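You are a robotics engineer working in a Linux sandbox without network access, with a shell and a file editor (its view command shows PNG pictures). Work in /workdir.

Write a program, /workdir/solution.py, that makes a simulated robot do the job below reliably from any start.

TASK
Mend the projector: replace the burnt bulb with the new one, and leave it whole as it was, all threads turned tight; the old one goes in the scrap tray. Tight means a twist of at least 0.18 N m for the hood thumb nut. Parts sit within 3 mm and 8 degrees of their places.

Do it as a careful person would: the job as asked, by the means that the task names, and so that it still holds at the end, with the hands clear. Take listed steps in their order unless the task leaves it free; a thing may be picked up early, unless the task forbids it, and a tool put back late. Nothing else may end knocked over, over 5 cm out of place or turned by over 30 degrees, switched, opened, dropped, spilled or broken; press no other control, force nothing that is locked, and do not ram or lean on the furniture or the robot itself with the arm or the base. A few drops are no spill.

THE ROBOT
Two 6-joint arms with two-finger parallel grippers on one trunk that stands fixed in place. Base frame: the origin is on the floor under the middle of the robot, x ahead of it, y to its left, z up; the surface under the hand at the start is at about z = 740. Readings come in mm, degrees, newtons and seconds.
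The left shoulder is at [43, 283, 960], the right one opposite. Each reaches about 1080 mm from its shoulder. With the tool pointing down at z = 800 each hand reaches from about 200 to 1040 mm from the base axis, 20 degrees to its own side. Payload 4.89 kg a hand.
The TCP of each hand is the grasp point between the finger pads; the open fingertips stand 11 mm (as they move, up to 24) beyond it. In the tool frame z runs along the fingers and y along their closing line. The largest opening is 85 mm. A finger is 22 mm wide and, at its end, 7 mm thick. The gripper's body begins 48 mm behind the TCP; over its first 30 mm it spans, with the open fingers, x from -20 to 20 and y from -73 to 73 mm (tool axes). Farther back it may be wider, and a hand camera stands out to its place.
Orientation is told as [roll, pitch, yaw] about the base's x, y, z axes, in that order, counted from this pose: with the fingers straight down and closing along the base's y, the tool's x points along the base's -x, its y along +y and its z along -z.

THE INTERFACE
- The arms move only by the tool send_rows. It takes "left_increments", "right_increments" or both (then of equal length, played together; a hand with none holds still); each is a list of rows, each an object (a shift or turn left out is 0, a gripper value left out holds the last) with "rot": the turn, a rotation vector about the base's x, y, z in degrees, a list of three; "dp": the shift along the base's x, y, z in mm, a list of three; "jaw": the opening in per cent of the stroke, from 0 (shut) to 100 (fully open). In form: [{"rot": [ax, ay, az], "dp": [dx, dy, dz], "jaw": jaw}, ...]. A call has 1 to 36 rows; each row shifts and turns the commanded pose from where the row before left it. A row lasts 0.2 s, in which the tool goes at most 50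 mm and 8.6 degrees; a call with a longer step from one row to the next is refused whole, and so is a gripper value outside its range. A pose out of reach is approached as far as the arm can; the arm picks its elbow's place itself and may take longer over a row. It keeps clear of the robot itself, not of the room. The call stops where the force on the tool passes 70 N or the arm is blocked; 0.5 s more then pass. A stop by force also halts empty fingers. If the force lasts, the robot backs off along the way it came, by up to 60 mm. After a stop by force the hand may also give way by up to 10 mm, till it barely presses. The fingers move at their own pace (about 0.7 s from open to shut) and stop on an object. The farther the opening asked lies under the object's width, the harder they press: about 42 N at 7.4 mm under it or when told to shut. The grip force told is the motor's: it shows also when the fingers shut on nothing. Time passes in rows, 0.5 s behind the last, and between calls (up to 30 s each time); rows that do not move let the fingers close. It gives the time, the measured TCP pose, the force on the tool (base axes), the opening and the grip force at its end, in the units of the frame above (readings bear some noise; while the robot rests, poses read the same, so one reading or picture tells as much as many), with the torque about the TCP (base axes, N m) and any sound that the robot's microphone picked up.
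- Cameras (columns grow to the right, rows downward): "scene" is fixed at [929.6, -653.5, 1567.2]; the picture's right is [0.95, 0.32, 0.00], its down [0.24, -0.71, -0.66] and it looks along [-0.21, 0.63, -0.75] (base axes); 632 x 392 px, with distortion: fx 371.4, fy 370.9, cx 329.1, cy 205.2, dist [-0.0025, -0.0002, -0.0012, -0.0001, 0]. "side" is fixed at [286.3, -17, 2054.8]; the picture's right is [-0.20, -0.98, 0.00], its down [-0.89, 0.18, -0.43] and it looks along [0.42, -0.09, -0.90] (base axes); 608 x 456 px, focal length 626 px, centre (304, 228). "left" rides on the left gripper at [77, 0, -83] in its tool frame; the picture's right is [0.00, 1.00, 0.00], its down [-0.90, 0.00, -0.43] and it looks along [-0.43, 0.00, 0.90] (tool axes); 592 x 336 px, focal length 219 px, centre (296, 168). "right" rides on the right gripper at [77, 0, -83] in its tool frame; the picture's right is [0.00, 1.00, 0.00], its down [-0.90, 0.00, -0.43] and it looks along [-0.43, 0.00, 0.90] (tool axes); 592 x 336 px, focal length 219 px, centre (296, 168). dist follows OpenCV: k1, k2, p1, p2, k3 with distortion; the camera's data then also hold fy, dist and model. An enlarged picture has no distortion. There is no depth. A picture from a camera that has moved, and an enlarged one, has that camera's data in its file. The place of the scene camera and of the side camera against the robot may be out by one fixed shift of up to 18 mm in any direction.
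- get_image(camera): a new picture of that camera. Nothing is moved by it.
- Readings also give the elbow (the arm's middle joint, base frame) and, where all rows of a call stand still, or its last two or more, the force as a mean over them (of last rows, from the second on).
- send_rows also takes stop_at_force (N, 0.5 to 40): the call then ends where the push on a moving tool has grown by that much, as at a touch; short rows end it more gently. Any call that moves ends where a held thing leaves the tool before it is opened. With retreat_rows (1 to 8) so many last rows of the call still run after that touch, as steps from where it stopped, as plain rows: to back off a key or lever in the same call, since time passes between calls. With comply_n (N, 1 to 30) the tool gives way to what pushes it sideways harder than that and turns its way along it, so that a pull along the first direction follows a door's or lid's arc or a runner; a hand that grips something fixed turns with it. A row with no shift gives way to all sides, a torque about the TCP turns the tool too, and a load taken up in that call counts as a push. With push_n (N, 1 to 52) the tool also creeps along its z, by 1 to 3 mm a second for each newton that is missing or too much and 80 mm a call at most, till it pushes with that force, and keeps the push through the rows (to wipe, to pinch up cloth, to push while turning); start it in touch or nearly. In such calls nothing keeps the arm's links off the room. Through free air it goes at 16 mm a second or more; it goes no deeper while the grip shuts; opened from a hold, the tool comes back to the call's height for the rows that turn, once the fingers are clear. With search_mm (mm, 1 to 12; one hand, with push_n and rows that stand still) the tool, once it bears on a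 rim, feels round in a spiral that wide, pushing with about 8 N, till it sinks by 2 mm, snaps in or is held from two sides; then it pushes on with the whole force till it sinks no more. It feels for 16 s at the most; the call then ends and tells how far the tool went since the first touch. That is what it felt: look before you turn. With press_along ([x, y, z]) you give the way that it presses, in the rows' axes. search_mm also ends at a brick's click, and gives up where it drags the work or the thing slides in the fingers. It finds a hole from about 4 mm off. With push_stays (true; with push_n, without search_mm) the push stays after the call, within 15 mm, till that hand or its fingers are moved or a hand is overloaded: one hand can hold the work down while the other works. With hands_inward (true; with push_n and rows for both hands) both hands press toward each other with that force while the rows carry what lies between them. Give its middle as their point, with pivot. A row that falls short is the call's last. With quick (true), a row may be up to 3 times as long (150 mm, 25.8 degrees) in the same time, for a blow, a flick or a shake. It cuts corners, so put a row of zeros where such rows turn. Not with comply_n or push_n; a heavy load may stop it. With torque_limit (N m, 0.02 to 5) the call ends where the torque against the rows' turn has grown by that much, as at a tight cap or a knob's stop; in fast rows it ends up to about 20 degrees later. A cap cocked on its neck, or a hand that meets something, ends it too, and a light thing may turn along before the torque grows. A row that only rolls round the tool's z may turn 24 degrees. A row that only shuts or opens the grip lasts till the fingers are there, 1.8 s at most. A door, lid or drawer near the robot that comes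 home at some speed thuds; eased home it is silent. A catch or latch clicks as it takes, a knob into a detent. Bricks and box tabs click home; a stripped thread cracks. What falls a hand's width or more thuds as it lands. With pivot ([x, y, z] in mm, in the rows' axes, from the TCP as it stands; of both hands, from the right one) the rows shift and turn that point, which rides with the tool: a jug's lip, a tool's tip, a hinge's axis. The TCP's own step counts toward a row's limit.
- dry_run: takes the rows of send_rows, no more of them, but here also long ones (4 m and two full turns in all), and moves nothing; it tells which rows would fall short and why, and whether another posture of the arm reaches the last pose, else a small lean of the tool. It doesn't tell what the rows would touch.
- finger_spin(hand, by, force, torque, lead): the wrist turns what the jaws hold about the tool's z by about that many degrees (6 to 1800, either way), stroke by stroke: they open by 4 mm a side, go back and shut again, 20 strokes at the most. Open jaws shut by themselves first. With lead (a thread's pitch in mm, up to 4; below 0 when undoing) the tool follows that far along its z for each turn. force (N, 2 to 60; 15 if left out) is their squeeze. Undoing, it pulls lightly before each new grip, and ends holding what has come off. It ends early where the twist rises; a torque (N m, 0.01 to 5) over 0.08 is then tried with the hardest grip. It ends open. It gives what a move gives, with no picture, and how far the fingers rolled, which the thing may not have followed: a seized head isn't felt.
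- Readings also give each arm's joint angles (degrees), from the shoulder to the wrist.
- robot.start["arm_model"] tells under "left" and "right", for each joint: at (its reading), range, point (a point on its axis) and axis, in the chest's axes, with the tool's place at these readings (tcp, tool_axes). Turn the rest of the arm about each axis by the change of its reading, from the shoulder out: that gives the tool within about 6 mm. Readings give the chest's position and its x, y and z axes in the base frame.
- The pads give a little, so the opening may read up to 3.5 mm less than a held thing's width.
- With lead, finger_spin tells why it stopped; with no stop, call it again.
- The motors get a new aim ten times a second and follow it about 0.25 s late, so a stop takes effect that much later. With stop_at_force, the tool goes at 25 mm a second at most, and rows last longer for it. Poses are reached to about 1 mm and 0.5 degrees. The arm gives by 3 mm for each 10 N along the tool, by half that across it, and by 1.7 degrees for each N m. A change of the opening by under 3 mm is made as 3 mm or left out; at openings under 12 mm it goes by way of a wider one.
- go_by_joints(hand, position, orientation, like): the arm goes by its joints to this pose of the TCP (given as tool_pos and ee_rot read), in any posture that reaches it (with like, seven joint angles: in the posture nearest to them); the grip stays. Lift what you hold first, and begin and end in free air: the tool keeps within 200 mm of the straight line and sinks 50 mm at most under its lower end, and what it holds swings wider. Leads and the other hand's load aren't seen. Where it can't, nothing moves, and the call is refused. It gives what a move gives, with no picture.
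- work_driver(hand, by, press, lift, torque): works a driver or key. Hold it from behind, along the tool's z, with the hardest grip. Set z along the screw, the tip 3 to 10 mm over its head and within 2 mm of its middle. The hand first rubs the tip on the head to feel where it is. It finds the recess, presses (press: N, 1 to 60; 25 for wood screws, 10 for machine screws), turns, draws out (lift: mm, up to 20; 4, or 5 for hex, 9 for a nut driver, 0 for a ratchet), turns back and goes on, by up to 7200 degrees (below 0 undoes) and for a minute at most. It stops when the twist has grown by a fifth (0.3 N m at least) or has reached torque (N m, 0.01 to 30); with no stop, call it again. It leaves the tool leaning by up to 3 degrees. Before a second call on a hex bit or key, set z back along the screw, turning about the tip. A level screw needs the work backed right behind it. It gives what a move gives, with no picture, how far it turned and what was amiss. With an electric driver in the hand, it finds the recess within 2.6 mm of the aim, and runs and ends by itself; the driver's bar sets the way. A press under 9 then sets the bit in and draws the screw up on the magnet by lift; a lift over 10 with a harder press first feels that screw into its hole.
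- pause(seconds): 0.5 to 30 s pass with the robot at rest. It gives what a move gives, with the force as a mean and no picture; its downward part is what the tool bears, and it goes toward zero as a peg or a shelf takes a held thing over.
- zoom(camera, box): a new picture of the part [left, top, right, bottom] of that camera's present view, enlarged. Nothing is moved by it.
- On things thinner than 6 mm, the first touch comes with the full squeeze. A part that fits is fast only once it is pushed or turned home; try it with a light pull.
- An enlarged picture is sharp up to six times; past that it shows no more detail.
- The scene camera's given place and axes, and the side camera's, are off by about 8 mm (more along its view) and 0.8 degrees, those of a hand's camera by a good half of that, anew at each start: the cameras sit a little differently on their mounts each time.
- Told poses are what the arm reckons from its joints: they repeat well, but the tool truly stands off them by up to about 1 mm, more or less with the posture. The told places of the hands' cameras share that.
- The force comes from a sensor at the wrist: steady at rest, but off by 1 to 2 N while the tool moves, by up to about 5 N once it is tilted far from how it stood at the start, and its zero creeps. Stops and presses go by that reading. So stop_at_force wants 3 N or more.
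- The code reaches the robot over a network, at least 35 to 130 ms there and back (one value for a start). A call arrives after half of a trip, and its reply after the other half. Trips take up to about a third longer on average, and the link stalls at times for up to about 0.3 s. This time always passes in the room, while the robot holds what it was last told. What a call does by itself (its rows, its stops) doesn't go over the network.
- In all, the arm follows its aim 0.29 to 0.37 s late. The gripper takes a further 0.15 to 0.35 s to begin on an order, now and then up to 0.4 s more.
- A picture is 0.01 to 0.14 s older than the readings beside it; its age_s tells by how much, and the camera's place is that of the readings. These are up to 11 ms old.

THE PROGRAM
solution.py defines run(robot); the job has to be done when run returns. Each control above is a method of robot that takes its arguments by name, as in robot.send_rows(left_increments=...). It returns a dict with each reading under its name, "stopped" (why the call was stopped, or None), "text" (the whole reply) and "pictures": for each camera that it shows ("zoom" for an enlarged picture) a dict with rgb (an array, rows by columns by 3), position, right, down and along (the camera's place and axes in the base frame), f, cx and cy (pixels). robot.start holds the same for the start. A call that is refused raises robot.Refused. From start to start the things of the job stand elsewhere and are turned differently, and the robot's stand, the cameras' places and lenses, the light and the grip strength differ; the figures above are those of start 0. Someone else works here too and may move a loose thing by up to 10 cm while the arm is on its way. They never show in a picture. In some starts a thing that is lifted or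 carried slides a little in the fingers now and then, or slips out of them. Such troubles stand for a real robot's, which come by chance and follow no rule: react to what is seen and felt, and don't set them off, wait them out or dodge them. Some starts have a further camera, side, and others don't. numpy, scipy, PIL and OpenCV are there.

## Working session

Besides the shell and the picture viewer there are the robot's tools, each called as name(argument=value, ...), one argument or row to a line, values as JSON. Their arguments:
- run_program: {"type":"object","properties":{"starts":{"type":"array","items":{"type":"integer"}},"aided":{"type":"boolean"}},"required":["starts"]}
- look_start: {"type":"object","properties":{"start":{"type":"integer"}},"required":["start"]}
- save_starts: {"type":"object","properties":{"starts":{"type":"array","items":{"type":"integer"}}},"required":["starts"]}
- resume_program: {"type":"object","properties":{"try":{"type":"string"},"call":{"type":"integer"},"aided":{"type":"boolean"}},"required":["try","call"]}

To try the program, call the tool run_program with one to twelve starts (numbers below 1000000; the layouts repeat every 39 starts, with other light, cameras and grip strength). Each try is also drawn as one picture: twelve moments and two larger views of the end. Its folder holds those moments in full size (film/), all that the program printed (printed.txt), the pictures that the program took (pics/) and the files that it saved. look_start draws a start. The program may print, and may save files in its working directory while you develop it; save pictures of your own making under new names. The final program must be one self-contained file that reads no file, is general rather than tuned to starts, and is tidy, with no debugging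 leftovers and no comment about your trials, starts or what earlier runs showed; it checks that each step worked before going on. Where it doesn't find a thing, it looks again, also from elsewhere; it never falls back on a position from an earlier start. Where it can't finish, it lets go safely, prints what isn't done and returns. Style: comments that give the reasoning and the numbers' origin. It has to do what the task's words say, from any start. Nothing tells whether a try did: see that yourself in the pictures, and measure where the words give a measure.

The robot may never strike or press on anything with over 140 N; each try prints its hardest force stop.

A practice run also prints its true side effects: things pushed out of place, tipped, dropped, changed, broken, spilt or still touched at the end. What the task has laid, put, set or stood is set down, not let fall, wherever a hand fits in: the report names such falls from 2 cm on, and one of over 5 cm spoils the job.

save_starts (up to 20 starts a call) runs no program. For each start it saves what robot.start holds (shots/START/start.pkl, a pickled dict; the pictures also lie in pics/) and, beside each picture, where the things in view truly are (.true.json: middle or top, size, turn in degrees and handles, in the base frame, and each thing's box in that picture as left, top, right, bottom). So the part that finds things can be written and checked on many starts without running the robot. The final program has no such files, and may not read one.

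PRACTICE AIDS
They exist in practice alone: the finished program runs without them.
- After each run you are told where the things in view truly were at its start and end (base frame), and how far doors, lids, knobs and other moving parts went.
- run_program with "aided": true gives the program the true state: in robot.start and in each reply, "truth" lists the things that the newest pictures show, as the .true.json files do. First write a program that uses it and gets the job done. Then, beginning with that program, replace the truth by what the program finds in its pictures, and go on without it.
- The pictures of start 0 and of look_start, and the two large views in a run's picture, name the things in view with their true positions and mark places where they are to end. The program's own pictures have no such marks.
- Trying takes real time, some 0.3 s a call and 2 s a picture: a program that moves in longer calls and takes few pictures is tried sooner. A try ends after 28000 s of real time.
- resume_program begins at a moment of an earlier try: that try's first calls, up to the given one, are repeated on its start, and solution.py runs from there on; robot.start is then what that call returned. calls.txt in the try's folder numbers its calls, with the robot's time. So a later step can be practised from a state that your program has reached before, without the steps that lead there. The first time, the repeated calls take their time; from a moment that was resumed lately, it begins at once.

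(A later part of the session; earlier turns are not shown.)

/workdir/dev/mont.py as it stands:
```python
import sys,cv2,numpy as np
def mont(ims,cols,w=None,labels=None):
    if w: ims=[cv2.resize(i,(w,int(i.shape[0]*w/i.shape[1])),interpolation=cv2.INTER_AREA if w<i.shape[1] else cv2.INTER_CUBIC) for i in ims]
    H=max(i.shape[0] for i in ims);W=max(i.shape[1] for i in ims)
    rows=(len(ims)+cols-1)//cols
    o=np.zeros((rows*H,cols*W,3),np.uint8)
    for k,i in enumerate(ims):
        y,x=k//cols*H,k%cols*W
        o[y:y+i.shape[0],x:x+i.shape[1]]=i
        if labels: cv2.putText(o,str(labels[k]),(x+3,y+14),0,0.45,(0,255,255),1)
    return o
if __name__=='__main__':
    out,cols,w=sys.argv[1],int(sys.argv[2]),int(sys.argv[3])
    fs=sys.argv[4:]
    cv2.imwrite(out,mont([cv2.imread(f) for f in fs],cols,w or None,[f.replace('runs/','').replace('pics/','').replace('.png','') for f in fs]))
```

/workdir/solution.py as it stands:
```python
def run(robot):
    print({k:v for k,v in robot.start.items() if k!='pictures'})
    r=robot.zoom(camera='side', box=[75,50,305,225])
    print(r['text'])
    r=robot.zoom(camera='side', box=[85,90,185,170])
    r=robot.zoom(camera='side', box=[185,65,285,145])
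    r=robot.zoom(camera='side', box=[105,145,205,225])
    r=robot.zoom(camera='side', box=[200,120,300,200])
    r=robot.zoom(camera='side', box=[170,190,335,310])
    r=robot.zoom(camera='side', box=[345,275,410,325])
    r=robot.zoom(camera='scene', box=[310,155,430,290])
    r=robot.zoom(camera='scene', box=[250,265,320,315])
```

View /workdir/tmp/a.png

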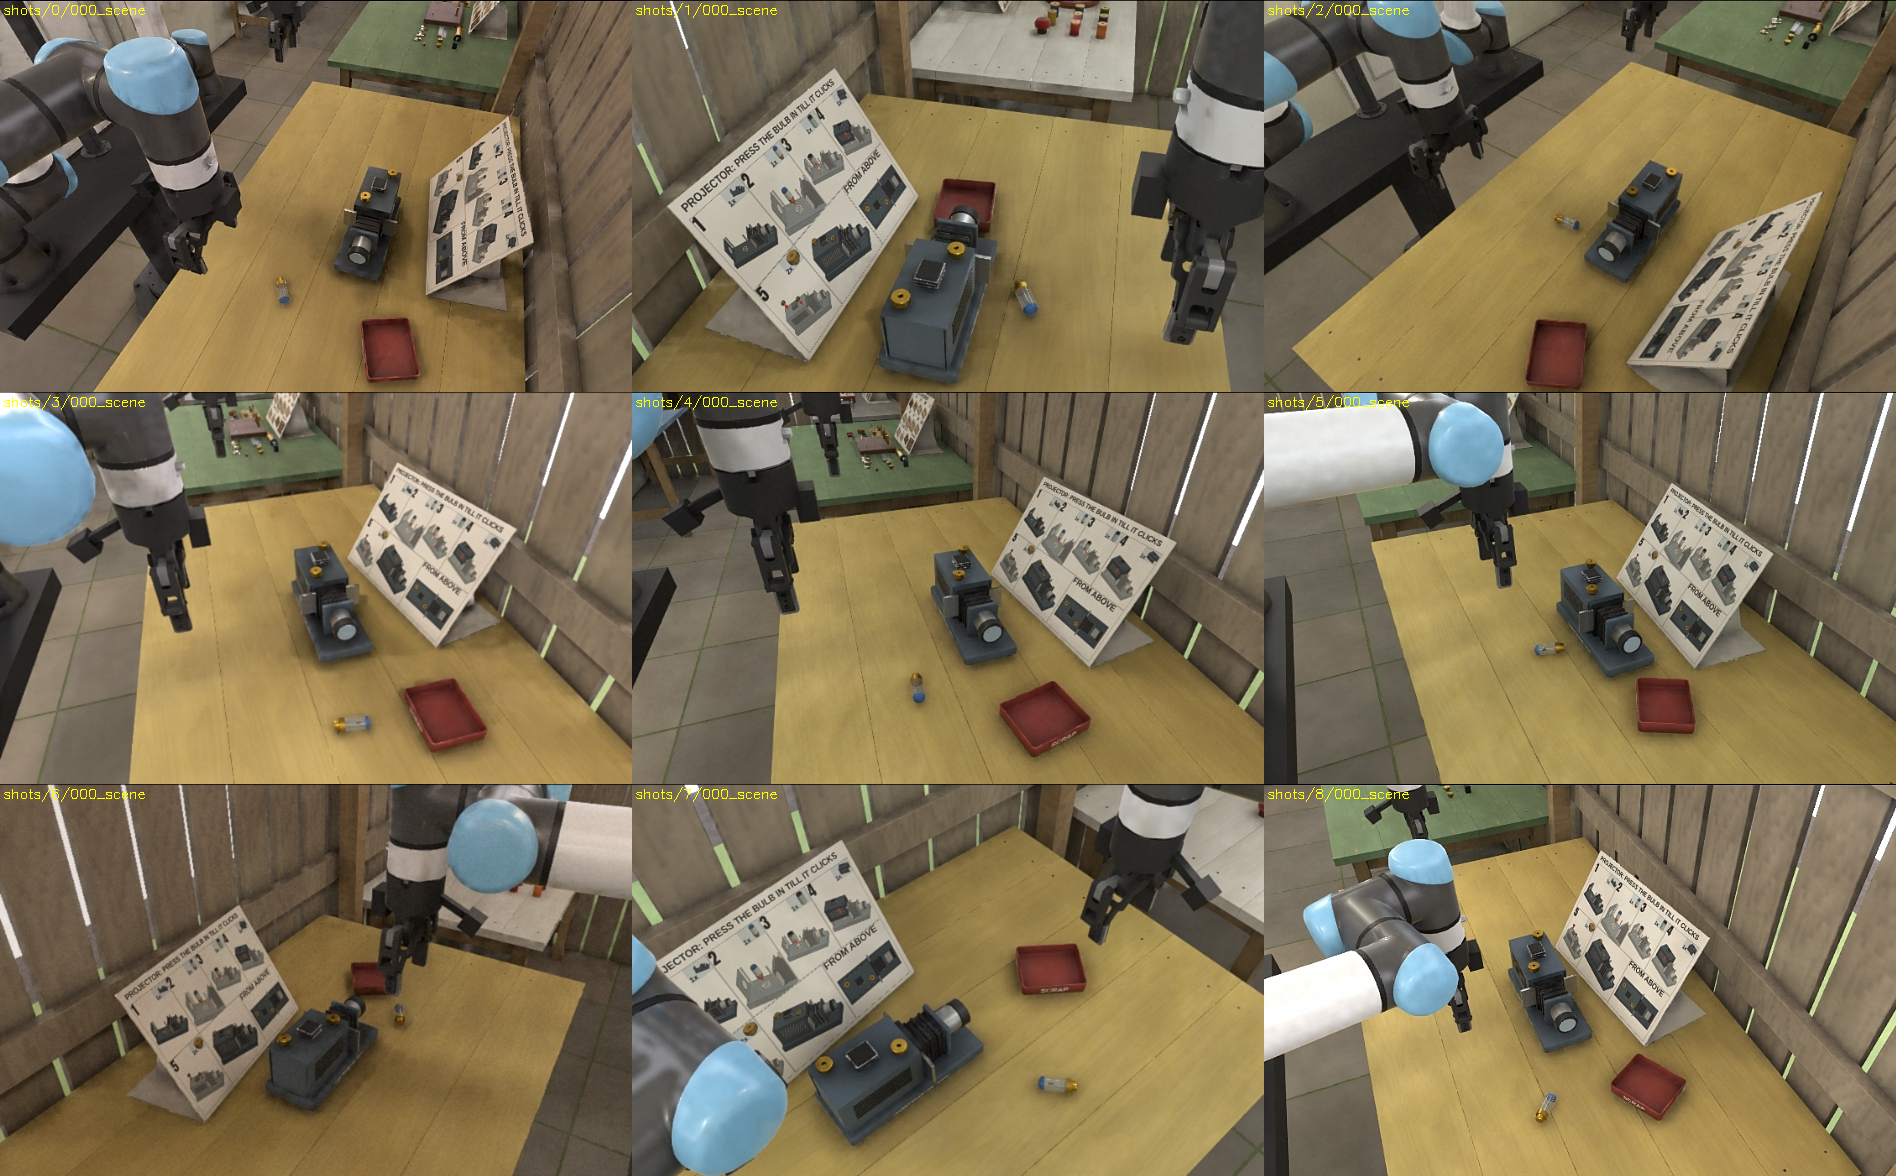

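View /workdir/tmp/b.png

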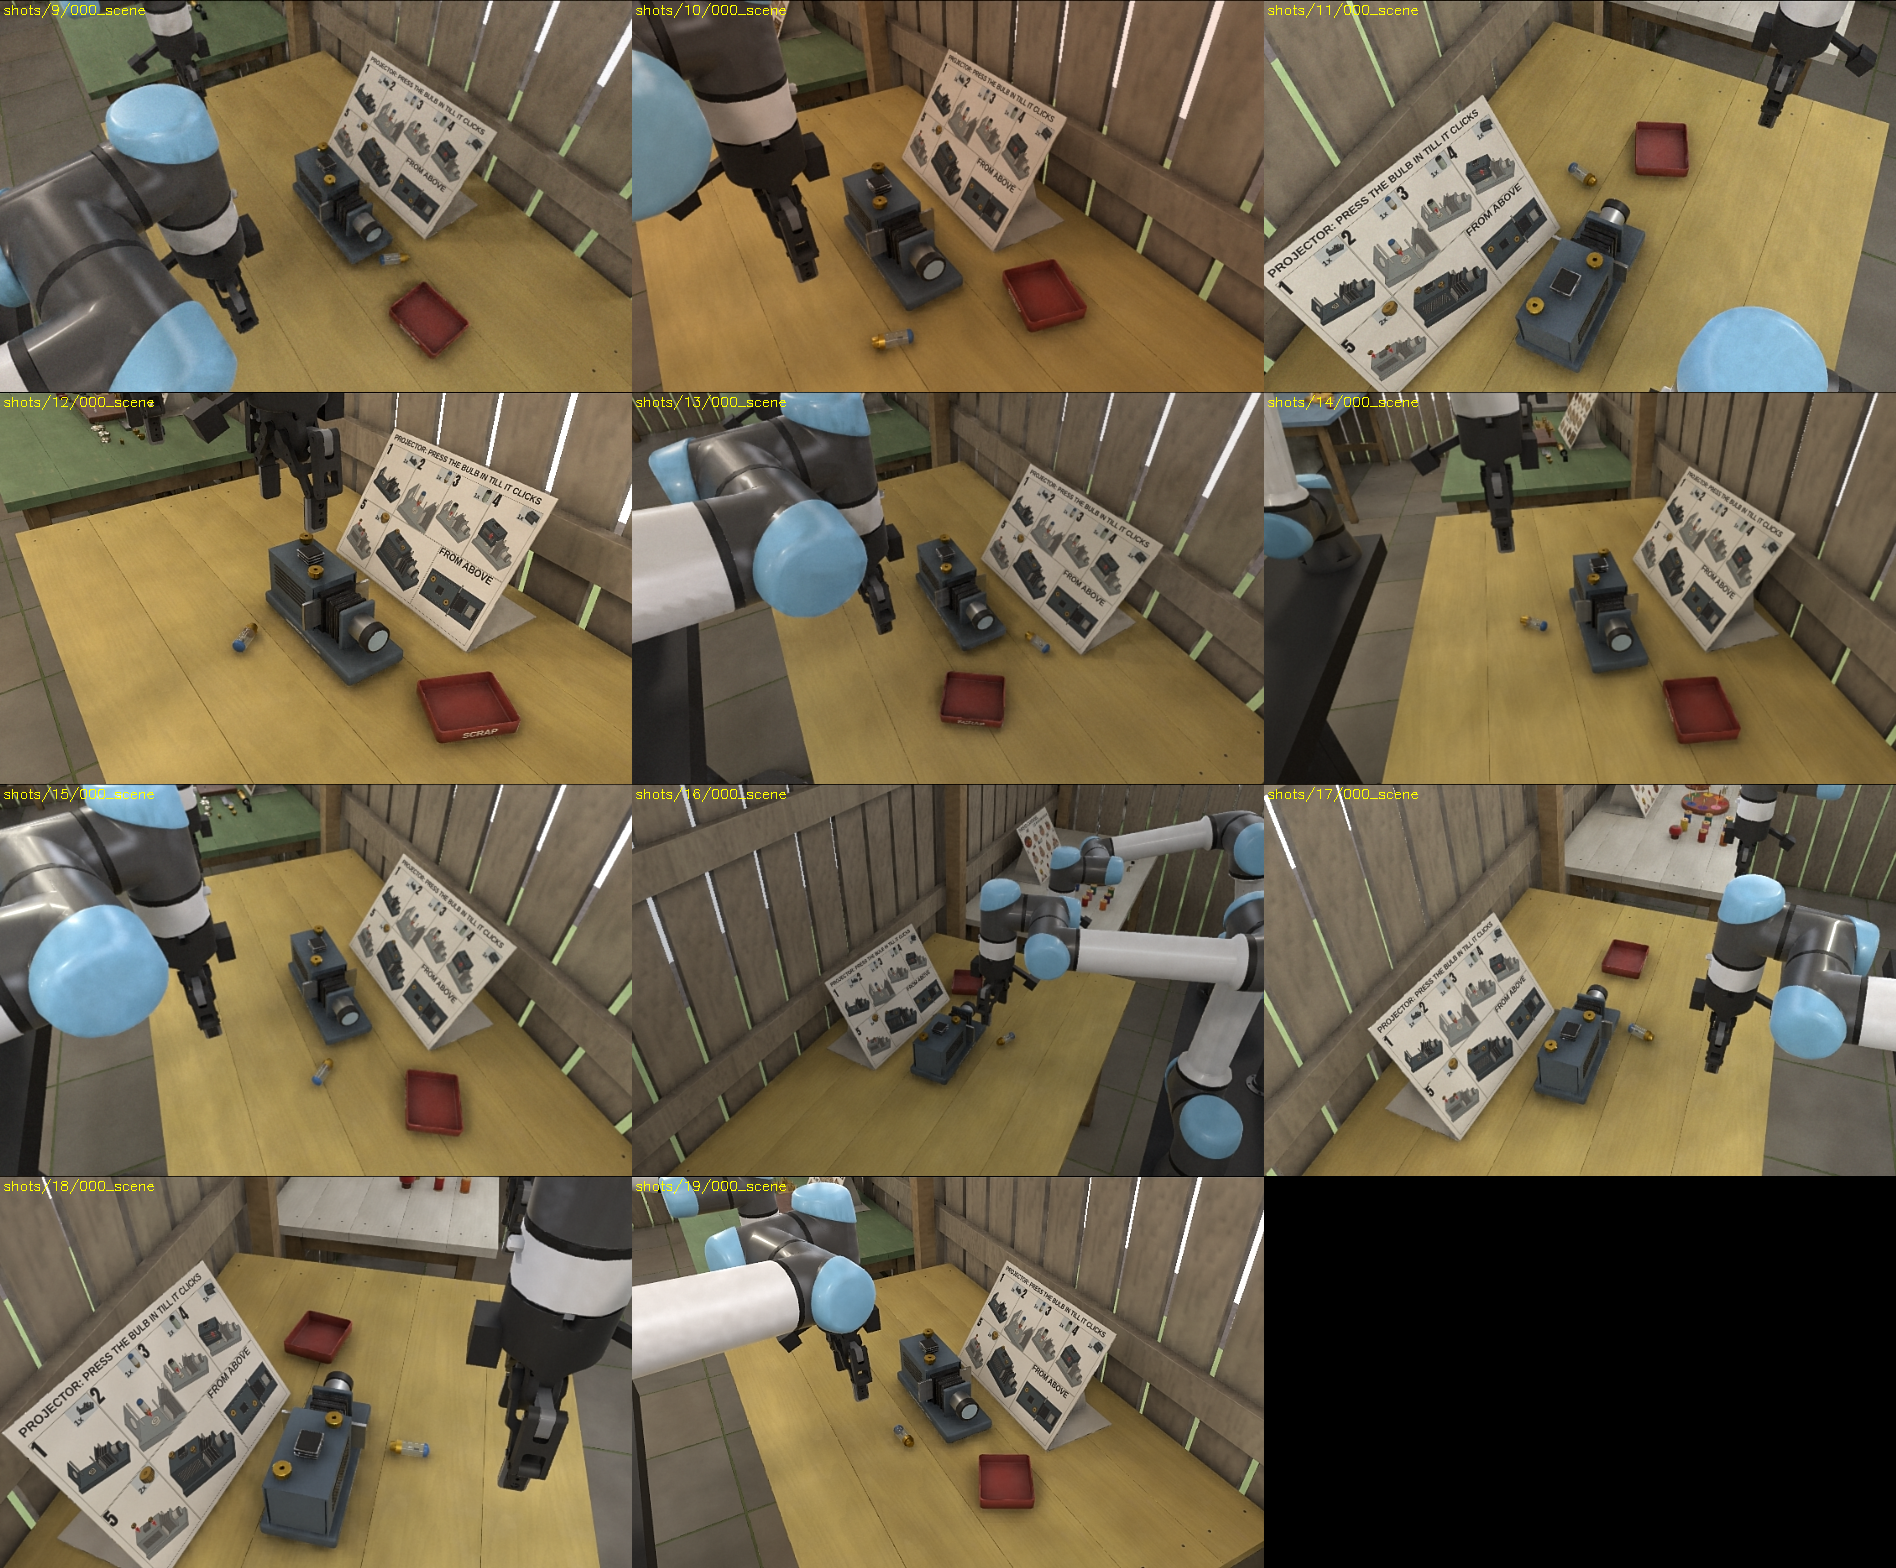

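```bash
cd /workdir; cat > dev/base0.py <<'E'
import numpy as np, cv2, pickle
from scipy.spatial.transform import Rotation as Rot
R0=np.diag([-1.,1.,-1.])
def Rz(a): return Rot.from_euler('z',a,degrees=True).as_matrix()
def down(yaw=0,pitch=0,roll=0): return Rot.from_euler('xyz',[roll,pitch,yaw],degrees=True).as_matrix()@R0
class Arm:
    def __init__(s,robot,name,st):
        s.robot=robot;s.n=name;s.st=st
    def upd(s,r,show=False):
        s.st.update(r)
        if show: s.show(r)
        return r
    def show(s,r,tag=''):
        lines=[l for l in r['text'].split('\n') if not l.startswith(('left_','right_','chest','time'))]
        g=lambda k:r.get(s.n+'_'+k)
        print(tag,'t',r.get('time'),s.n,g('tool_pos'),g('ee_rot'),'F',g('wrist_force'),'T',g('wrist_torque'),'gap',g('finger_gap'),g('finger_force'),'stop',r['stopped'],lines)
    @property
    def p(s): return np.array(s.st[s.n+'_tool_pos'],float)
    @property
    def R(s): return Rot.from_euler('xyz',s.st[s.n+'_ee_rot'],degrees=True).as_matrix()@R0
    @property
    def gap(s): return s.st[s.n+'_finger_gap']
    @property
    def F(s): return np.array(s.st[s.n+'_wrist_force'],float)
    def rows(s,rows,tag='',**k):
        r=s.upd(s.robot.send_rows(**{s.n+'_increments':rows},**k)); s.show(r,tag); return r
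    def go(s,p=None,R=None,jaw=None,step=30,tag='go',hold=0,**k):
        p=s.p if p is None else np.array(p,float); R=s.R if R is None else R
        d=p-s.p; rv=Rot.from_matrix(R@s.R.T).as_rotvec(degrees=True)
        n=max(1,int(np.ceil(max(np.linalg.norm(d)/step,np.linalg.norm(rv)/8))))
        rows=[dict(dp=(d/n).tolist(),rot=(rv/n).tolist()) for _ in range(n)]+[dict(dp=[0,0,0])]*hold
        if jaw is not None: rows[0]['jaw']=jaw/85*100
        while rows:
            r=s.rows(rows[:36],tag,**k); rows=rows[36:]
            if r['stopped']: break
        return r
    def jaw(s,mm,n=1,**k): return s.rows([dict(jaw=mm/85*100)]+[dict(dp=[0,0,0])]*(n-1),'jaw',**k)
    def spin(s,**k):
        r=s.upd(s.robot.finger_spin(hand=s.n,**k)); s.show(r,'spin'); return r
    def pause(s,t=0.5):
        r=s.upd(s.robot.pause(seconds=t)); s.show(r,'pause'); return r
def truth(r,name): return [t for t in r.get('truth',[]) if t['name']==name]
def proj(c,P):
    d=np.array(P,float)-c['position']; z=d@c['along']
    return np.array([c['cx']+c['f']*(d@c['right'])/z,c['cy']+c['f']*(d@c['down'])/z])
E
cat dev/base0.py > solution.py; cat >> solution.py <<'E'
def run(robot):
    st=dict(robot.start); L=Arm(robot,'left',st); Rr=Arm(robot,'right',st)
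    nuts=sorted([np.array(t['centre']) for t in truth(st,'hood thumb nut')],key=lambda p:p[1])
    r=L.go([600,250,800],down(0))
    print(r.keys(), r['pictures'].keys())
    for g in (85,60,40,26,0):
        L.go([600,250,775],down(0),jaw=g,hold=4)
        L.go([600,250,740],down(0),step=1,stop_at_force=3,tag='touch')
        L.pause()
        L.go([600,250,775],down(0))
    n=nuts[0]
    L.go([600,250,980],down(0),jaw=85)
    L.go([n[0],n[1]+50,980],down(0))
    r=robot.get_image(camera='left'); print(r['text'], r.keys())
    L.go([n[0],n[1],920],down(0))
    r=robot.get_image(camera='left')
    c=r['pictures']['left']; u,v=proj(c,n)
    r=robot.zoom(camera='left',box=[int(u-74),int(v-42),int(u+74),int(v+42)]); print(r['text'],{k:v for k,v in r['pictures']['zoom'].items() if k!='rgb'},{k:v for k,v in c.items() if k!='rgb'},u,v)
    L.go([n[0],n[1],895],down(0),jaw=40,step=5)
    r=robot.get_image(camera='left')
    L.jaw(24,3)
    r=robot.get_image(camera='left')
    for i in range(3):
        r=L.spin(by=-360,lead=-1.5,force=30,torque=0.6)
        r=robot.get_image(camera='left'); print(truth(r,'hood thumb nut'))
E
```

```text
(no output)
```

run_program(
  starts=[0],
  aided=true,
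)

```text
start 0: the program ran to its end; ended at 172 s after 37 calls; force stops 0; side effects: none; picture: runs/003_start0/film.png
truly, at the start (base frame, mm): lamp hood middle [830.0, 52.0, 830.0], turned -90.0 degrees; new bulb middle [671.0, -256.0, 752.0], turned -125.0 degrees; hood thumb nut middle [854.0, 106.0, 876.0], turned -90.0 degrees; hood thumb nut middle [806.0, -2.0, 876.0], turned -90.0 degrees; scrap tray top [950.0, -316.0, 744.0], turned -68.0 degrees
truly, at the end (base frame, mm): lamp hood middle [830.0, 52.0, 830.0], turned -90.0 degrees; new bulb middle [671.0, -256.0, 752.0], turned -125.0 degrees; hood thumb nut middle [854.0, 106.0, 876.0], turned -90.0 degrees; hood thumb nut middle [806.0, -2.0, 879.0], turned -90.0 degrees; scrap tray top [950.0, -316.0, 744.0], turned -68.0 degrees; projector body middle [830.0, -10.0, 809.0], turned -90.0 degrees; leaflet middle [1080.0, 66.0, 873.0], turned -83.0 degrees; scrap tray middle [950.0, -316.0, 754.0], turned -68.0 degrees
'truth', 'pictures'])
go t 47.6 left [806.3, -2.1, 920.8] [0.0, 0.0, 0.1] F [1.0, 0.4, 0.3] T [-0.07, 0.13, 0.02] gap 85.2 0.0 stop None ["left joints allow a turn about the tool's z of: [190.0, -150.0]"]
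4.00 times; it has an f, cx and cy of its own {'position': array([ 730. ,   -1.1, 1003.3]), 'right': array([5.e-04, 1.e+00, 5.e-04]), 'down': array([ 9.024e-01, -6.000e-04,  4.308e-01]), 'along': array([ 4.308e-01,  3.000e-04, -9.024e-01]), 'f': 874.4, 'cx': 304.0, 'cy': 88.0, 'age_s': 0.087} {'position': array([ 730.1,   -1.2, 1003.5]), 'right': array([4.e-04, 1.e+00, 7.e-04]), 'down': array([ 9.024e-01, -6.000e-04,  4.308e-01]), 'along': array([ 4.308e-01,  4.000e-04, -9.024e-01]), 'f': 218.6, 'cx': 296.0, 'cy': 168.0, 'age_s': 0.081} 294.72927896075487 188.07025830877663
go t 49.6 left [806.0, -1.9, 894.3] [0.0, 0.0, 0.1] F [0.3, -0.7, -0.1] T [0.09, 0.03, 0.01] gap 40.1 0.1 stop None ["left joints allow a turn about the tool's z of: [190.0, -150.0]"]
jaw t 51.3 left [806.0, -1.8, 894.5] [0.0, 0.0, 0.1] F [0.4, -0.7, 0.2] T [0.09, 0.03, 0.02] gap 25.9 19.7 stop None ["left joints allow a turn about the tool's z of: [190.0, -150.0]"]
spin t 90.7 left [806.8, -1.8, 895.2] [-0.3, 0.4, 0.0] F [0.1, 0.3, -0.3] T [-0.04, 0.01, -0.01] gap 38.4 0.1 stop None ['fingers rolled: -360.0', 'strokes: 4']
[{'name': 'hood thumb nut', 'centre': [854.0, 106.0, 876.0], 'size': [26.0, 26.0, 18.0], 'yaw': -90.0, 'tilt': 0, 'foot_top_z': [867.0, 885.0]}, {'name': 'hood thumb nut', 'centre': [806.0, -2.0, 877.0], 'size': [26.0, 26.0, 18.0], 'yaw': -90.0, 'tilt': 0, 'foot_top_z': [868.0, 886.0]}]
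spin t 131.6 left [806.3, -1.7, 896.7] [-0.8, 0.5, 0.0] F [0.6, -0.4, 0.1] T [0.04, 0.07, -0.01] gap 38.9 0.1 stop None ['fingers rolled: -360.0', 'strokes: 4']
[{'name': 'hood thumb nut', 'centre': [854.0, 106.0, 876.0], 'size': [26.0, 26.0, 18.0], 'yaw': -90.0, 'tilt': 0, 'foot_top_z': [867.0, 885.0]}, {'name': 'hood thumb nut', 'centre': [806.0, -2.0, 878.0], 'size': [26.0, 26.0, 18.0], 'yaw': -90.0, 'tilt': 0, 'foot_top_z': [869.0, 887.0]}]
spin t 172.1 left [805.9, -1.3, 898.1] [-1.5, 0.5, 0.3] F [0.1, 0.2, -0.1] T [-0.03, 0.0, 0.0] gap 38.9 0.0 stop None ['fingers rolled: -360.0', 'strokes: 4']
[{'name': 'hood thumb nut', 'centre': [854.0, 106.0, 876.0], 'size': [26.0, 26.0, 18.0], 'yaw': -90.0, 'tilt': 0, 'foot_top_z': [867.0, 885.0]}, {'name': 'hood thumb nut', 'centre': [806.0, -2.0, 879.0], 'size': [26.0, 26.0, 18.0], 'yaw': -90.0, 'tilt': 0, 'foot_top_z': [870.0, 888.0]}]
```

```bash
cd /workdir; cut -c1-330 runs/003_start0/printed.txt | sed 's/"left joints allow a turn about the tool.s z of://' | head -27; ls runs/003_start0/pics; python3 dev/mont.py tmp/a.png 2 0 runs/003_start0/pics/00[1-6]*.png
```

```text
go t 2.9 left [601.0, 249.6, 800.8] [0.0, 0.1, 0.1] F [0.6, -0.1, 0.0] T [0.0, 0.08, 0.01] gap 85.2 0.1 stop None [ [170.0, -170.0]"]
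dict_keys(['stopped', 'text', 'time', 'left_tool_pos', 'left_ee_rot', 'left_wrist_force', 'left_wrist_torque', 'left_finger_gap', 'left_finger_force', 'left_joint angles', 'left_elbow', 'right_tool_pos', 'right_ee_rot', 'right_wrist_force', 'right_wrist_torque', 'right_finger_gap', 'right_finger_force', 'right_joint angles', 'ri
go t 4.6 left [599.7, 250.5, 774.5] [0.0, 0.0, 0.1] F [0.5, 0.3, -0.2] T [-0.05, 0.08, 0.0] gap 85.2 0.1 stop None [ [170.0, -170.0]"]
touch t 10.4 left [599.6, 250.3, 750.8] [0.0, 0.0, 0.1] F [0.8, 0.0, 0.4] T [0.0, 0.1, 0.01] gap 85.2 0.4 stop stopped in row 26 (left hand): the force on the tool changed by as much as was asked; the commanded pose now lies on the row's line, as far along as the tool got [ [170.0,
pause t 11.4 left [599.6, 250.3, 750.8] [0.0, 0.0, 0.1] F [0.7, -0.2, 0.1] T [0.02, 0.11, 0.02] gap 85.2 0.3 stop None []
go t 12.3 left [599.8, 250.0, 775.0] [0.0, -0.1, -0.4] F [-0.1, 0.0, -0.1] T [-0.01, 0.0, 0.0] gap 85.2 0.0 stop None [ [170.0, -170.0]"]
go t 14.1 left [599.9, 250.0, 775.0] [0.0, -0.1, 0.0] F [0.2, 0.0, -0.6] T [-0.02, 0.04, 0.0] gap 60.5 0.1 stop None [ [180.0, -170.0]"]
touch t 18.3 left [600.2, 250.1, 758.7] [0.0, -0.1, 0.1] F [-1.1, -0.4, 1.3] T [0.05, -0.15, 0.01] gap 60.5 0.1 stop stopped in row 19 (left hand): the force on the tool changed by as much as was asked; the commanded pose now lies on the row's line, as far along as the tool got [ [
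pause t 19.4 left [600.1, 250.2, 758.8] [0.0, -0.1, 0.0] F [-0.6, -0.3, 0.9] T [0.04, -0.08, 0.01] gap 60.5 0.1 stop None []
go t 20.3 left [600.2, 249.1, 775.1] [0.0, -0.1, 0.0] F [0.3, 0.1, -0.7] T [-0.03, 0.05, -0.01] gap 60.5 0.1 stop None [ [180.0, -170.0]"]
go t 22.0 left [599.9, 250.0, 775.0] [0.0, -0.1, 0.0] F [0.4, 0.2, -0.4] T [-0.04, 0.05, -0.01] gap 40.3 0.0 stop None [ [180.0, -170.0]"]
touch t 25.5 left [599.9, 249.8, 762.2] [0.0, -0.1, 0.0] F [0.8, 0.1, 1.5] T [-0.02, 0.11, 0.01] gap 40.3 0.3 stop stopped in row 15 (left hand): the force on the tool changed by as much as was asked; the commanded pose now lies on the row's line, as far along as the tool got [ [18
pause t 26.6 left [599.9, 249.8, 762.2] [0.0, -0.1, 0.0] F [0.8, -0.2, 0.7] T [0.0, 0.11, 0.02] gap 40.3 0.1 stop None []
go t 27.5 left [600.4, 251.0, 775.6] [-0.1, 0.3, 0.0] F [0.5, 0.6, -0.4] T [-0.08, 0.07, 0.0] gap 40.3 0.1 stop None [ [170.0, -170.0]"]
go t 29.2 left [599.8, 249.7, 774.4] [0.0, -0.1, 0.0] F [0.4, -0.5, 0.2] T [0.06, 0.07, 0.0] gap 26.4 0.0 stop None [ [180.0, -170.0]"]
touch t 32.4 left [599.9, 249.5, 763.8] [0.0, -0.1, 0.0] F [0.5, 0.0, 0.5] T [-0.01, 0.05, 0.0] gap 26.4 0.1 stop stopped in row 13 (left hand): the force on the tool changed by as much as was asked; the commanded pose now lies on the row's line, as far along as the tool got [ [180
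pause t 33.4 left [599.9, 249.5, 763.8] [0.0, -0.1, 0.0] F [0.7, 0.0, 0.3] T [0.01, 0.11, 0.02] gap 26.4 0.0 stop None []
go t 34.4 left [599.4, 250.4, 775.0] [0.0, -0.2, 0.0] F [0.1, -0.5, -0.1] T [0.09, 0.0, 0.0] gap 26.4 0.0 stop None [ [180.0, -170.0]"]
go t 36.0 left [600.9, 249.4, 775.4] [0.2, 0.3, 0.0] F [0.0, -0.3, -0.1] T [0.03, -0.01, 0.0] gap 0.0 29.9 stop None [ [180.0, -170.0]"]
touch t 39.3 left [600.8, 249.4, 764.0] [0.2, 0.3, 0.0] F [0.0, -0.3, 0.8] T [0.04, 0.0, 0.02] gap 0.0 30.0 stop stopped in row 13 (left hand): the force on the tool changed by as much as was asked; the commanded pose now lies on the row's line, as far along as the tool got [ [180.
pause t 40.3 left [600.8, 249.4, 764.0] [0.2, 0.3, 0.0] F [0.1, -0.5, 0.6] T [0.07, 0.01, 0.01] gap 0.0 30.0 stop None []
go t 41.2 left [599.0, 250.2, 774.9] [-0.2, 0.1, 0.0] F [0.3, -1.0, -0.3] T [0.14, 0.03, 0.0] gap 0.0 29.7 stop None [ [170.0, -170.0]"]
go t 43.4 left [599.8, 250.3, 979.9] [0.2, -0.3, 0.0] F [0.4, -1.3, -0.7] T [0.18, 0.06, 0.0] gap 85.2 0.0 stop None [ [180.0, -170.0]"]
go t 46.2 left [806.1, 48.2, 979.5] [0.0, -0.1, 0.0] F [0.1, 0.0, 0.0] T [-0.01, 0.0, 0.01] gap 85.2 0.0 stop None [ [190.0, -150.0]"]
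taken dict_keys(['stopped', 'text', 'taken', 'truth', 'pictures'])
go t 47.6 left [806.3, -2.1, 920.8] [0.0, 0.0, 0.1] F [1.0, 0.4, 0.3] T [-0.07, 0.13, 0.02] gap 85.2 0.0 stop None [ [190.0, -150.0]"]
4.00 times; it has an f, cx and cy of its own {'position': array([ 730. ,   -1.1, 1003.3]), 'right': array([5.e-04, 1.e+00, 5.e-04]), 'down': array([ 9.024e-01, -6.000e-04,  4.308e-01]), 'along': array([ 4.308e-01,  3.000e-04, -9.024e-01]), 'f': 874.4, 'cx': 304.0, 'cy': 88.0, 'age_s': 0.087} {'position': array([ 730.1,   -1.2, 
000_left.json
000_left.png
000_right.json
000_right.png
000_scene.json
000_scene.png
000_side.json
000_side.png
030_left.json
030_left.png
032_left.json
032_left.png
033_zoom.json
033_zoom.png
035_left.json
035_left.png
038_left.json
038_left.png
041_left.json
041_left.png
044_left.json
044_left.png
047_left.json
047_left.png[ WARN:0@0.007] global loadsave.cpp:275 findDecoder imread_('runs/003_start0/pics/00[1-6]*.png'): can't open/read file: check file path/integrity
Traceback (most recent call last):
  File "/workdir/dev/mont.py", line 15, in <module>
    cv2.imwrite(out,mont([cv2.imread(f) for f in fs],cols,w or None,[f.replace('runs/','').replace('pics/','').replace('.png','') for f in fs]))
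                    ~~~~^^^^^^^^^^^^^^^^^^^^^^^^^^^^^^^^^^^^^^^^^^^^^^^^^^^^^^^^^^^^^^^^^^^^^^^^^^^^^^^^^^^^^^^^^^^^^^^^^^^^^^^^^^^^^^^^^^^^^^^
  File "/workdir/dev/mont.py", line 4, in mont
    H=max(i.shape[0] for i in ims);W=max(i.shape[1] for i in ims)
  File "/workdir/dev/mont.py", line 4, in <genexpr>
    H=max(i.shape[0] for i in ims);W=max(i.shape[1] for i in ims)
          ^^^^^^^
AttributeError: 'NoneType' object has no attribute 'shape'
```

View /workdir/tmp/a.png

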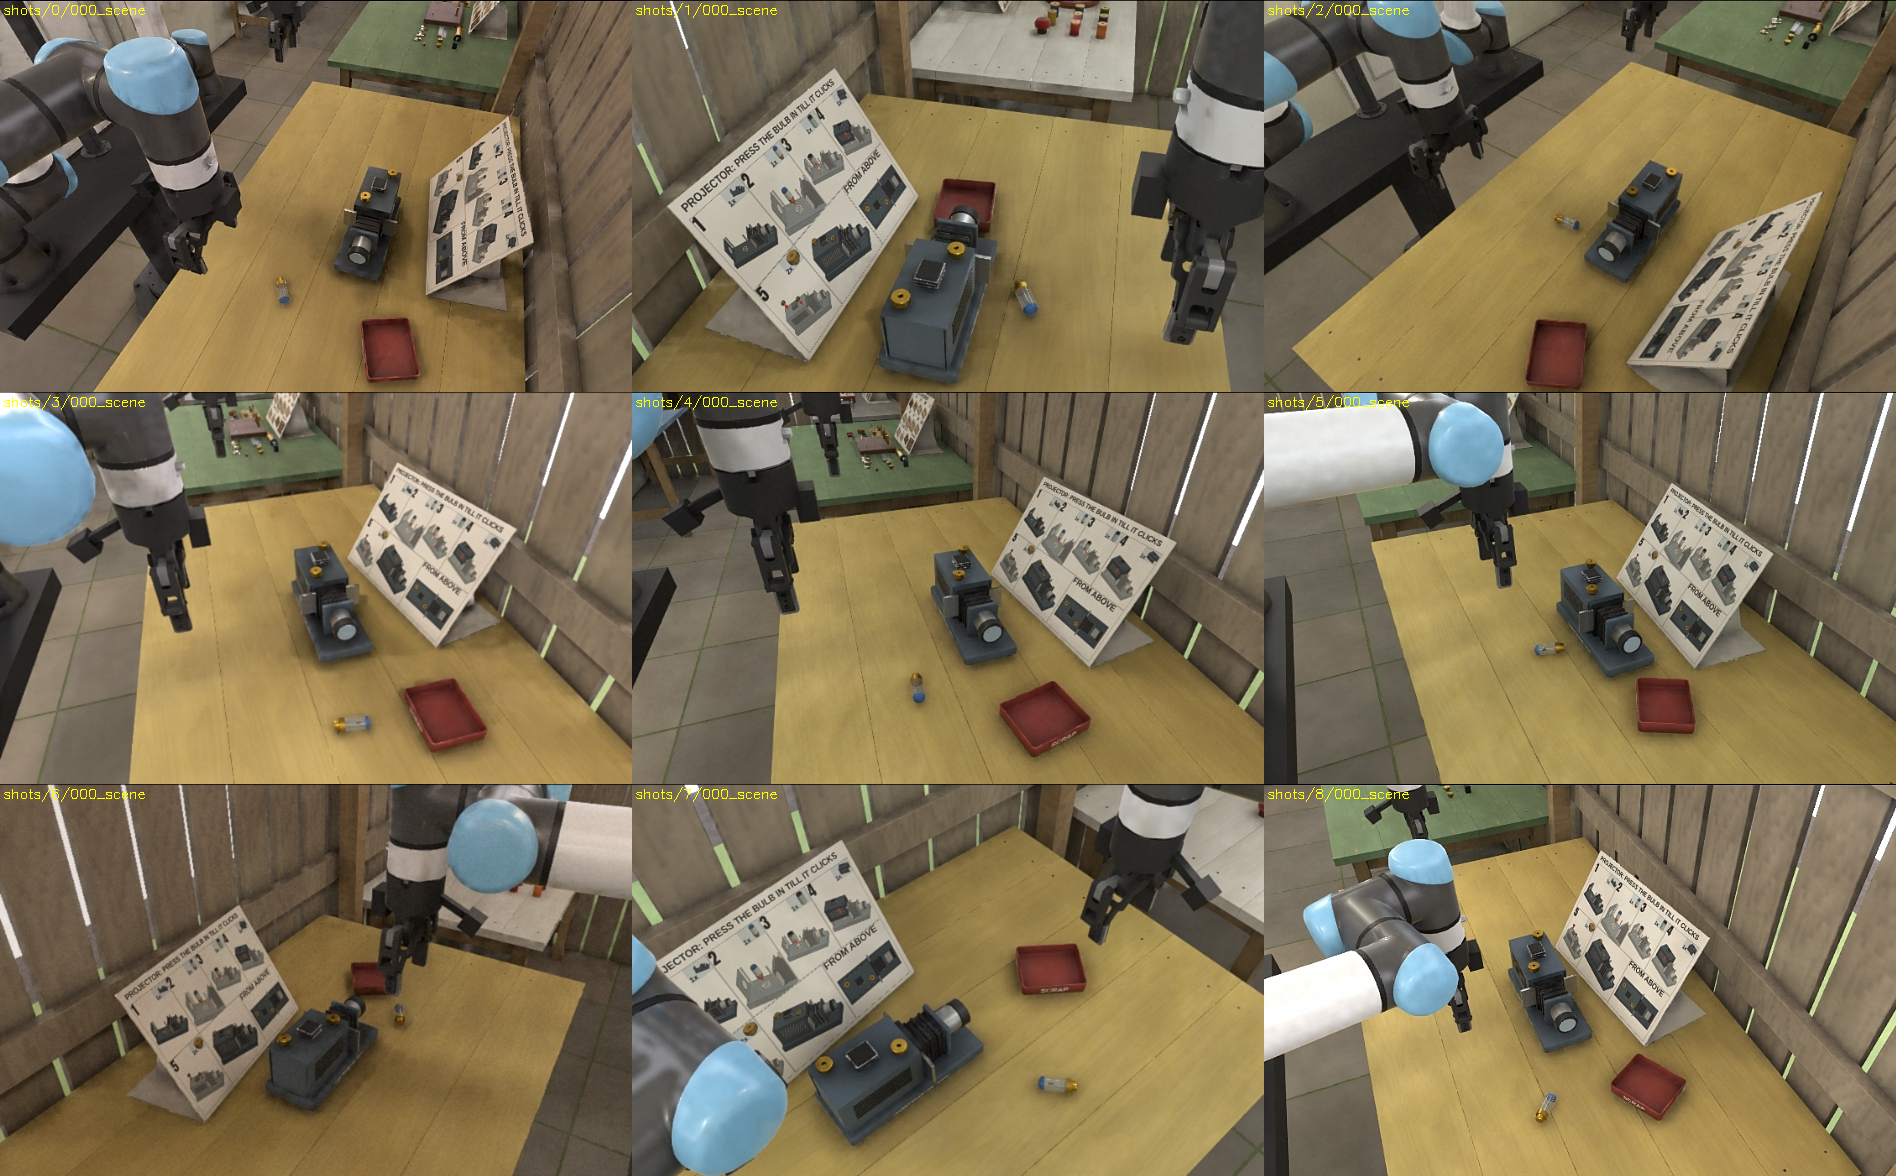

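```bash
cd /workdir; rm tmp/a.png; python3 dev/mont.py tmp/a.png 2 0 runs/003_start0/pics/0{30,32,33,35,38,47}*.png
```

```text
(no output)
```

View /workdir/tmp/a.png

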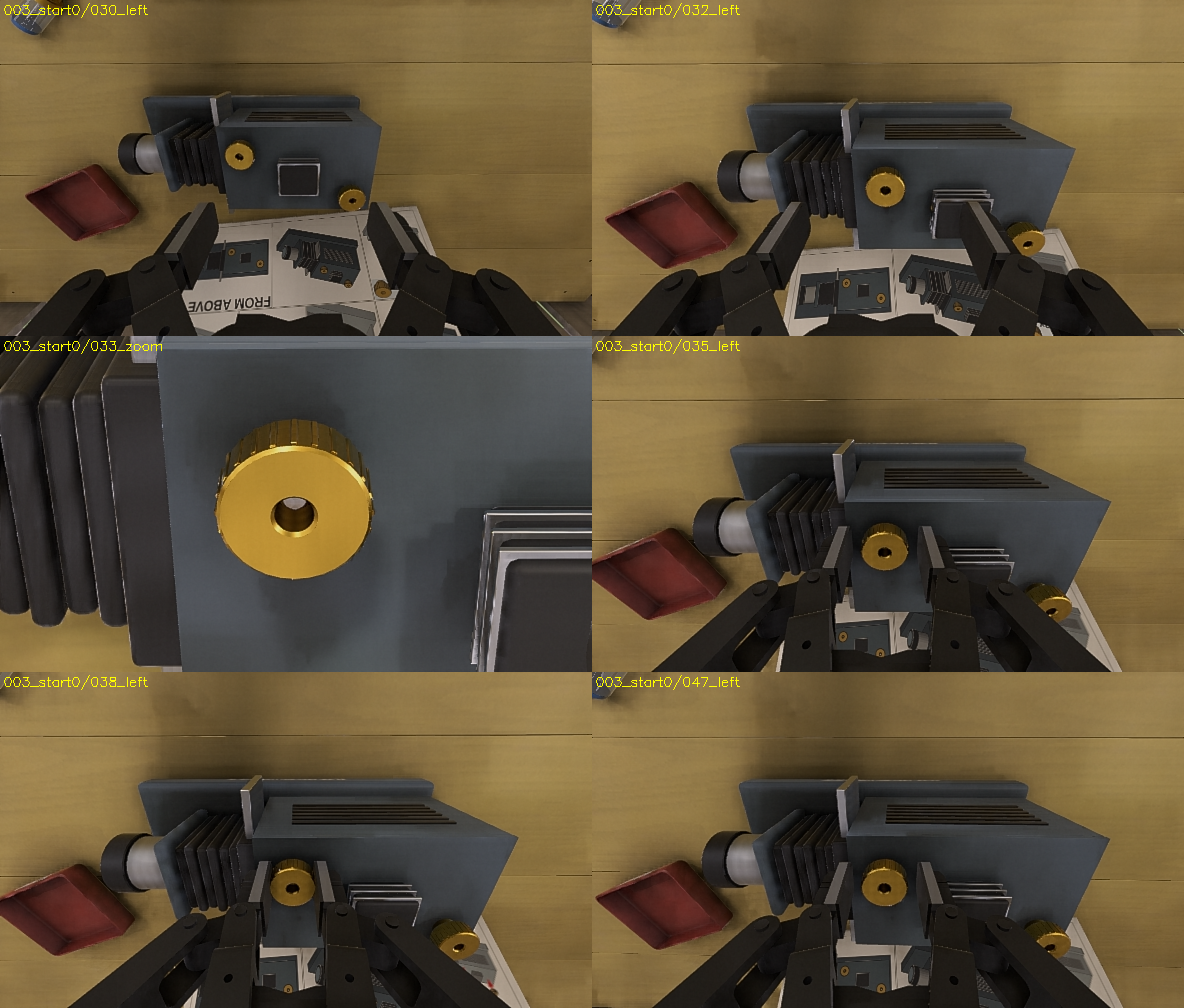

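```bash
cd /workdir; sed -i "s/if not l.startswith(('left_','right_','chest','time'))/if not l.startswith(('left','right','chest','time','stopped'))/" dev/base0.py; cat dev/base0.py > solution.py; cat >> solution.py <<'E'
import time
def run(robot):
    st=dict(robot.start); L=Arm(robot,'left',st); Rr=Arm(robot,'right',st)
    nuts=sorted([np.array(t['centre']) for t in truth(st,'hood thumb nut')],key=lambda p:p[1])
    n=nuts[0]
    t0=time.time()
    L.go([n[0],n[1],980],down(-150),jaw=38)
    L.pause(); L.pause(2)
    L.go([n[0],n[1],980],down(-150))
    L.go([n[0],n[1],980],down(-150))
    for i in range(4): L.rows([dict(dp=[0.2,0,0])],'small')
    for i in range(4): L.rows([dict(dp=[-0.2,0,0])],'small')
    L.go([n[0],n[1],895],down(-150),step=15,hold=2)
    L.go([n[0],n[1],895],down(-150),step=15,hold=2)
    print(st['left_joint angles'], time.time()-t0, st['text'])
    for i in range(18):
        L.jaw(18)
        r=L.rows([dict(rot=[0,0,20],dp=[0,0,20/360])]*15,'turn')
        r=L.rows([dict(dp=[0,0,2]),dict(),dict()],'pull')
        if L.F[2]>-2: break
        L.rows([dict(dp=[0,0,-2]),dict(jaw=36/.85)]+[dict(rot=[0,0,-20])]*15,'back')
        print(time.time()-t0)
    r=robot.get_image(camera='left'); print(truth(r,'hood thumb nut'))
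    L.go(L.p+[0,0,30],step=5,stop_at_force=6)
    r=robot.get_image(camera='left'); print(truth(r,'hood thumb nut'))
    print(time.time()-t0)
E
```

```text
(no output)
```

run_program(
  starts=[0],
  aided=true,
)

```text
start 0: the program ran to its end; ended at 114 s after 49 calls; force stops 0; side effects: pj nut2 is still touched; picture: runs/004_start0/film.png
truly, at the start (base frame, mm): lamp hood middle [830.0, 52.0, 830.0], turned -90.0 degrees; new bulb middle [671.0, -256.0, 752.0], turned -125.0 degrees; hood thumb nut middle [854.0, 106.0, 876.0], turned -90.0 degrees; hood thumb nut middle [806.0, -2.0, 876.0], turned -90.0 degrees; scrap tray top [950.0, -316.0, 744.0], turned -68.0 degrees
truly, at the end (base frame, mm): lamp hood middle [830.0, 52.0, 830.0], turned -90.0 degrees; new bulb middle [671.0, -256.0, 752.0], turned -125.0 degrees; hood thumb nut middle [854.0, 106.0, 876.0], turned -90.0 degrees; hood thumb nut middle [806.0, -2.0, 915.0], turned 151.0 degrees; scrap tray top [950.0, -316.0, 744.0], turned -68.0 degrees; projector body middle [830.0, -10.0, 809.0], turned -90.0 degrees; leaflet middle [1080.0, 66.0, 873.0], turned -83.0 degrees; scrap tray middle [950.0, -316.0, 754.0], turned -68.0 degrees
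1, -0.2, 149.9] F [-0.3, 0.0, -3.3] T [0.04, -0.06, -0.01] gap 25.9 41.5 stop None []
pull t 76.9 left [806.5, -1.7, 901.6] [-0.1, -0.2, 149.9] F [-0.6, 0.1, -6.8] T [0.02, -0.04, 0.01] gap 25.9 41.5 stop None []
back t 81.4 left [806.3, -1.5, 901.8] [0.0, -0.1, -150.2] F [0.0, -0.3, 0.5] T [0.05, 0.01, 0.0] gap 36.0 0.1 stop None []
86.42820358276367
jaw t 83.4 left [806.3, -1.7, 901.9] [0.0, -0.1, -150.2] F [0.0, -0.3, 0.9] T [0.06, 0.0, 0.0] gap 25.9 41.7 stop None []
turn t 87.2 left [806.3, -1.9, 902.8] [-0.1, -0.1, 149.9] F [-0.7, 0.0, -0.4] T [0.01, -0.05, -0.02] gap 25.9 40.6 stop None []
pull t 88.5 left [806.3, -1.9, 902.9] [-0.1, -0.1, 149.9] F [-0.7, 0.0, -5.7] T [0.02, -0.03, -0.01] gap 25.9 40.8 stop None []
back t 93.0 left [806.4, -1.5, 903.7] [-0.1, 0.0, -150.2] F [0.2, -0.4, 1.1] T [0.04, 0.02, 0.01] gap 36.0 0.0 stop None []
100.0712525844574
jaw t 95.2 left [806.4, -1.7, 903.8] [-0.1, 0.0, -150.2] F [0.4, -0.6, 0.7] T [0.06, 0.04, 0.02] gap 25.9 40.8 stop None []
turn t 98.9 left [806.5, -2.0, 904.8] [-0.1, -0.1, 149.9] F [-1.0, 0.2, -2.2] T [0.0, -0.16, -0.02] gap 25.9 41.2 stop None []
pull t 100.2 left [806.5, -2.0, 904.8] [-0.1, -0.1, 149.9] F [-1.2, -0.3, -5.3] T [0.06, -0.12, -0.01] gap 25.9 41.0 stop None []
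back t 104.7 left [806.2, -1.9, 905.5] [0.0, -0.1, -150.1] F [-0.3, -0.3, 0.2] T [0.04, -0.05, 0.0] gap 36.0 0.0 stop None []
113.53456902503967
jaw t 106.8 left [806.2, -2.0, 905.6] [0.0, -0.1, -150.1] F [0.3, -0.4, 0.6] T [0.07, 0.02, -0.01] gap 25.9 40.6 stop None []
turn t 110.5 left [806.1, -1.8, 906.2] [0.2, -0.2, 149.9] F [0.4, -0.6, -0.6] T [0.08, 0.05, 0.0] gap 25.9 41.2 stop None []
pull t 111.9 left [806.1, -1.9, 908.8] [0.1, -0.2, 149.8] F [-0.1, -0.6, -1.4] T [0.07, -0.02, -0.01] gap 25.9 41.3 stop None []
[{'name': 'hood thumb nut', 'centre': [854.0, 106.0, 876.0], 'size': [26.0, 26.0, 18.0], 'yaw': -90.0, 'tilt': 0, 'foot_top_z': [867.0, 885.0]}, {'name': 'hood thumb nut', 'centre': [806.0, -2.0, 885.0], 'size': [26.0, 26.0, 18.0], 'yaw': 151.0, 'tilt': 0, 'foot_top_z': [876.0, 894.0]}]
go t 113.8 left [805.9, -2.0, 938.5] [0.1, -0.2, 149.8] F [-0.2, 0.0, -1.4] T [0.0, -0.04, -0.01] gap 25.9 40.9 stop None []
[{'name': 'hood thumb nut', 'centre': [854.0, 106.0, 876.0], 'size': [26.0, 26.0, 18.0], 'yaw': -90.0, 'tilt': 0, 'foot_top_z': [867.0, 885.0]}, {'name': 'hood thumb nut', 'centre': [806.0, -2.0, 915.0], 'size': [26.0, 26.0, 18.0], 'yaw': 151.0, 'tilt': 0, 'foot_top_z': [906.0, 924.0]}]
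126.54353666305542
```

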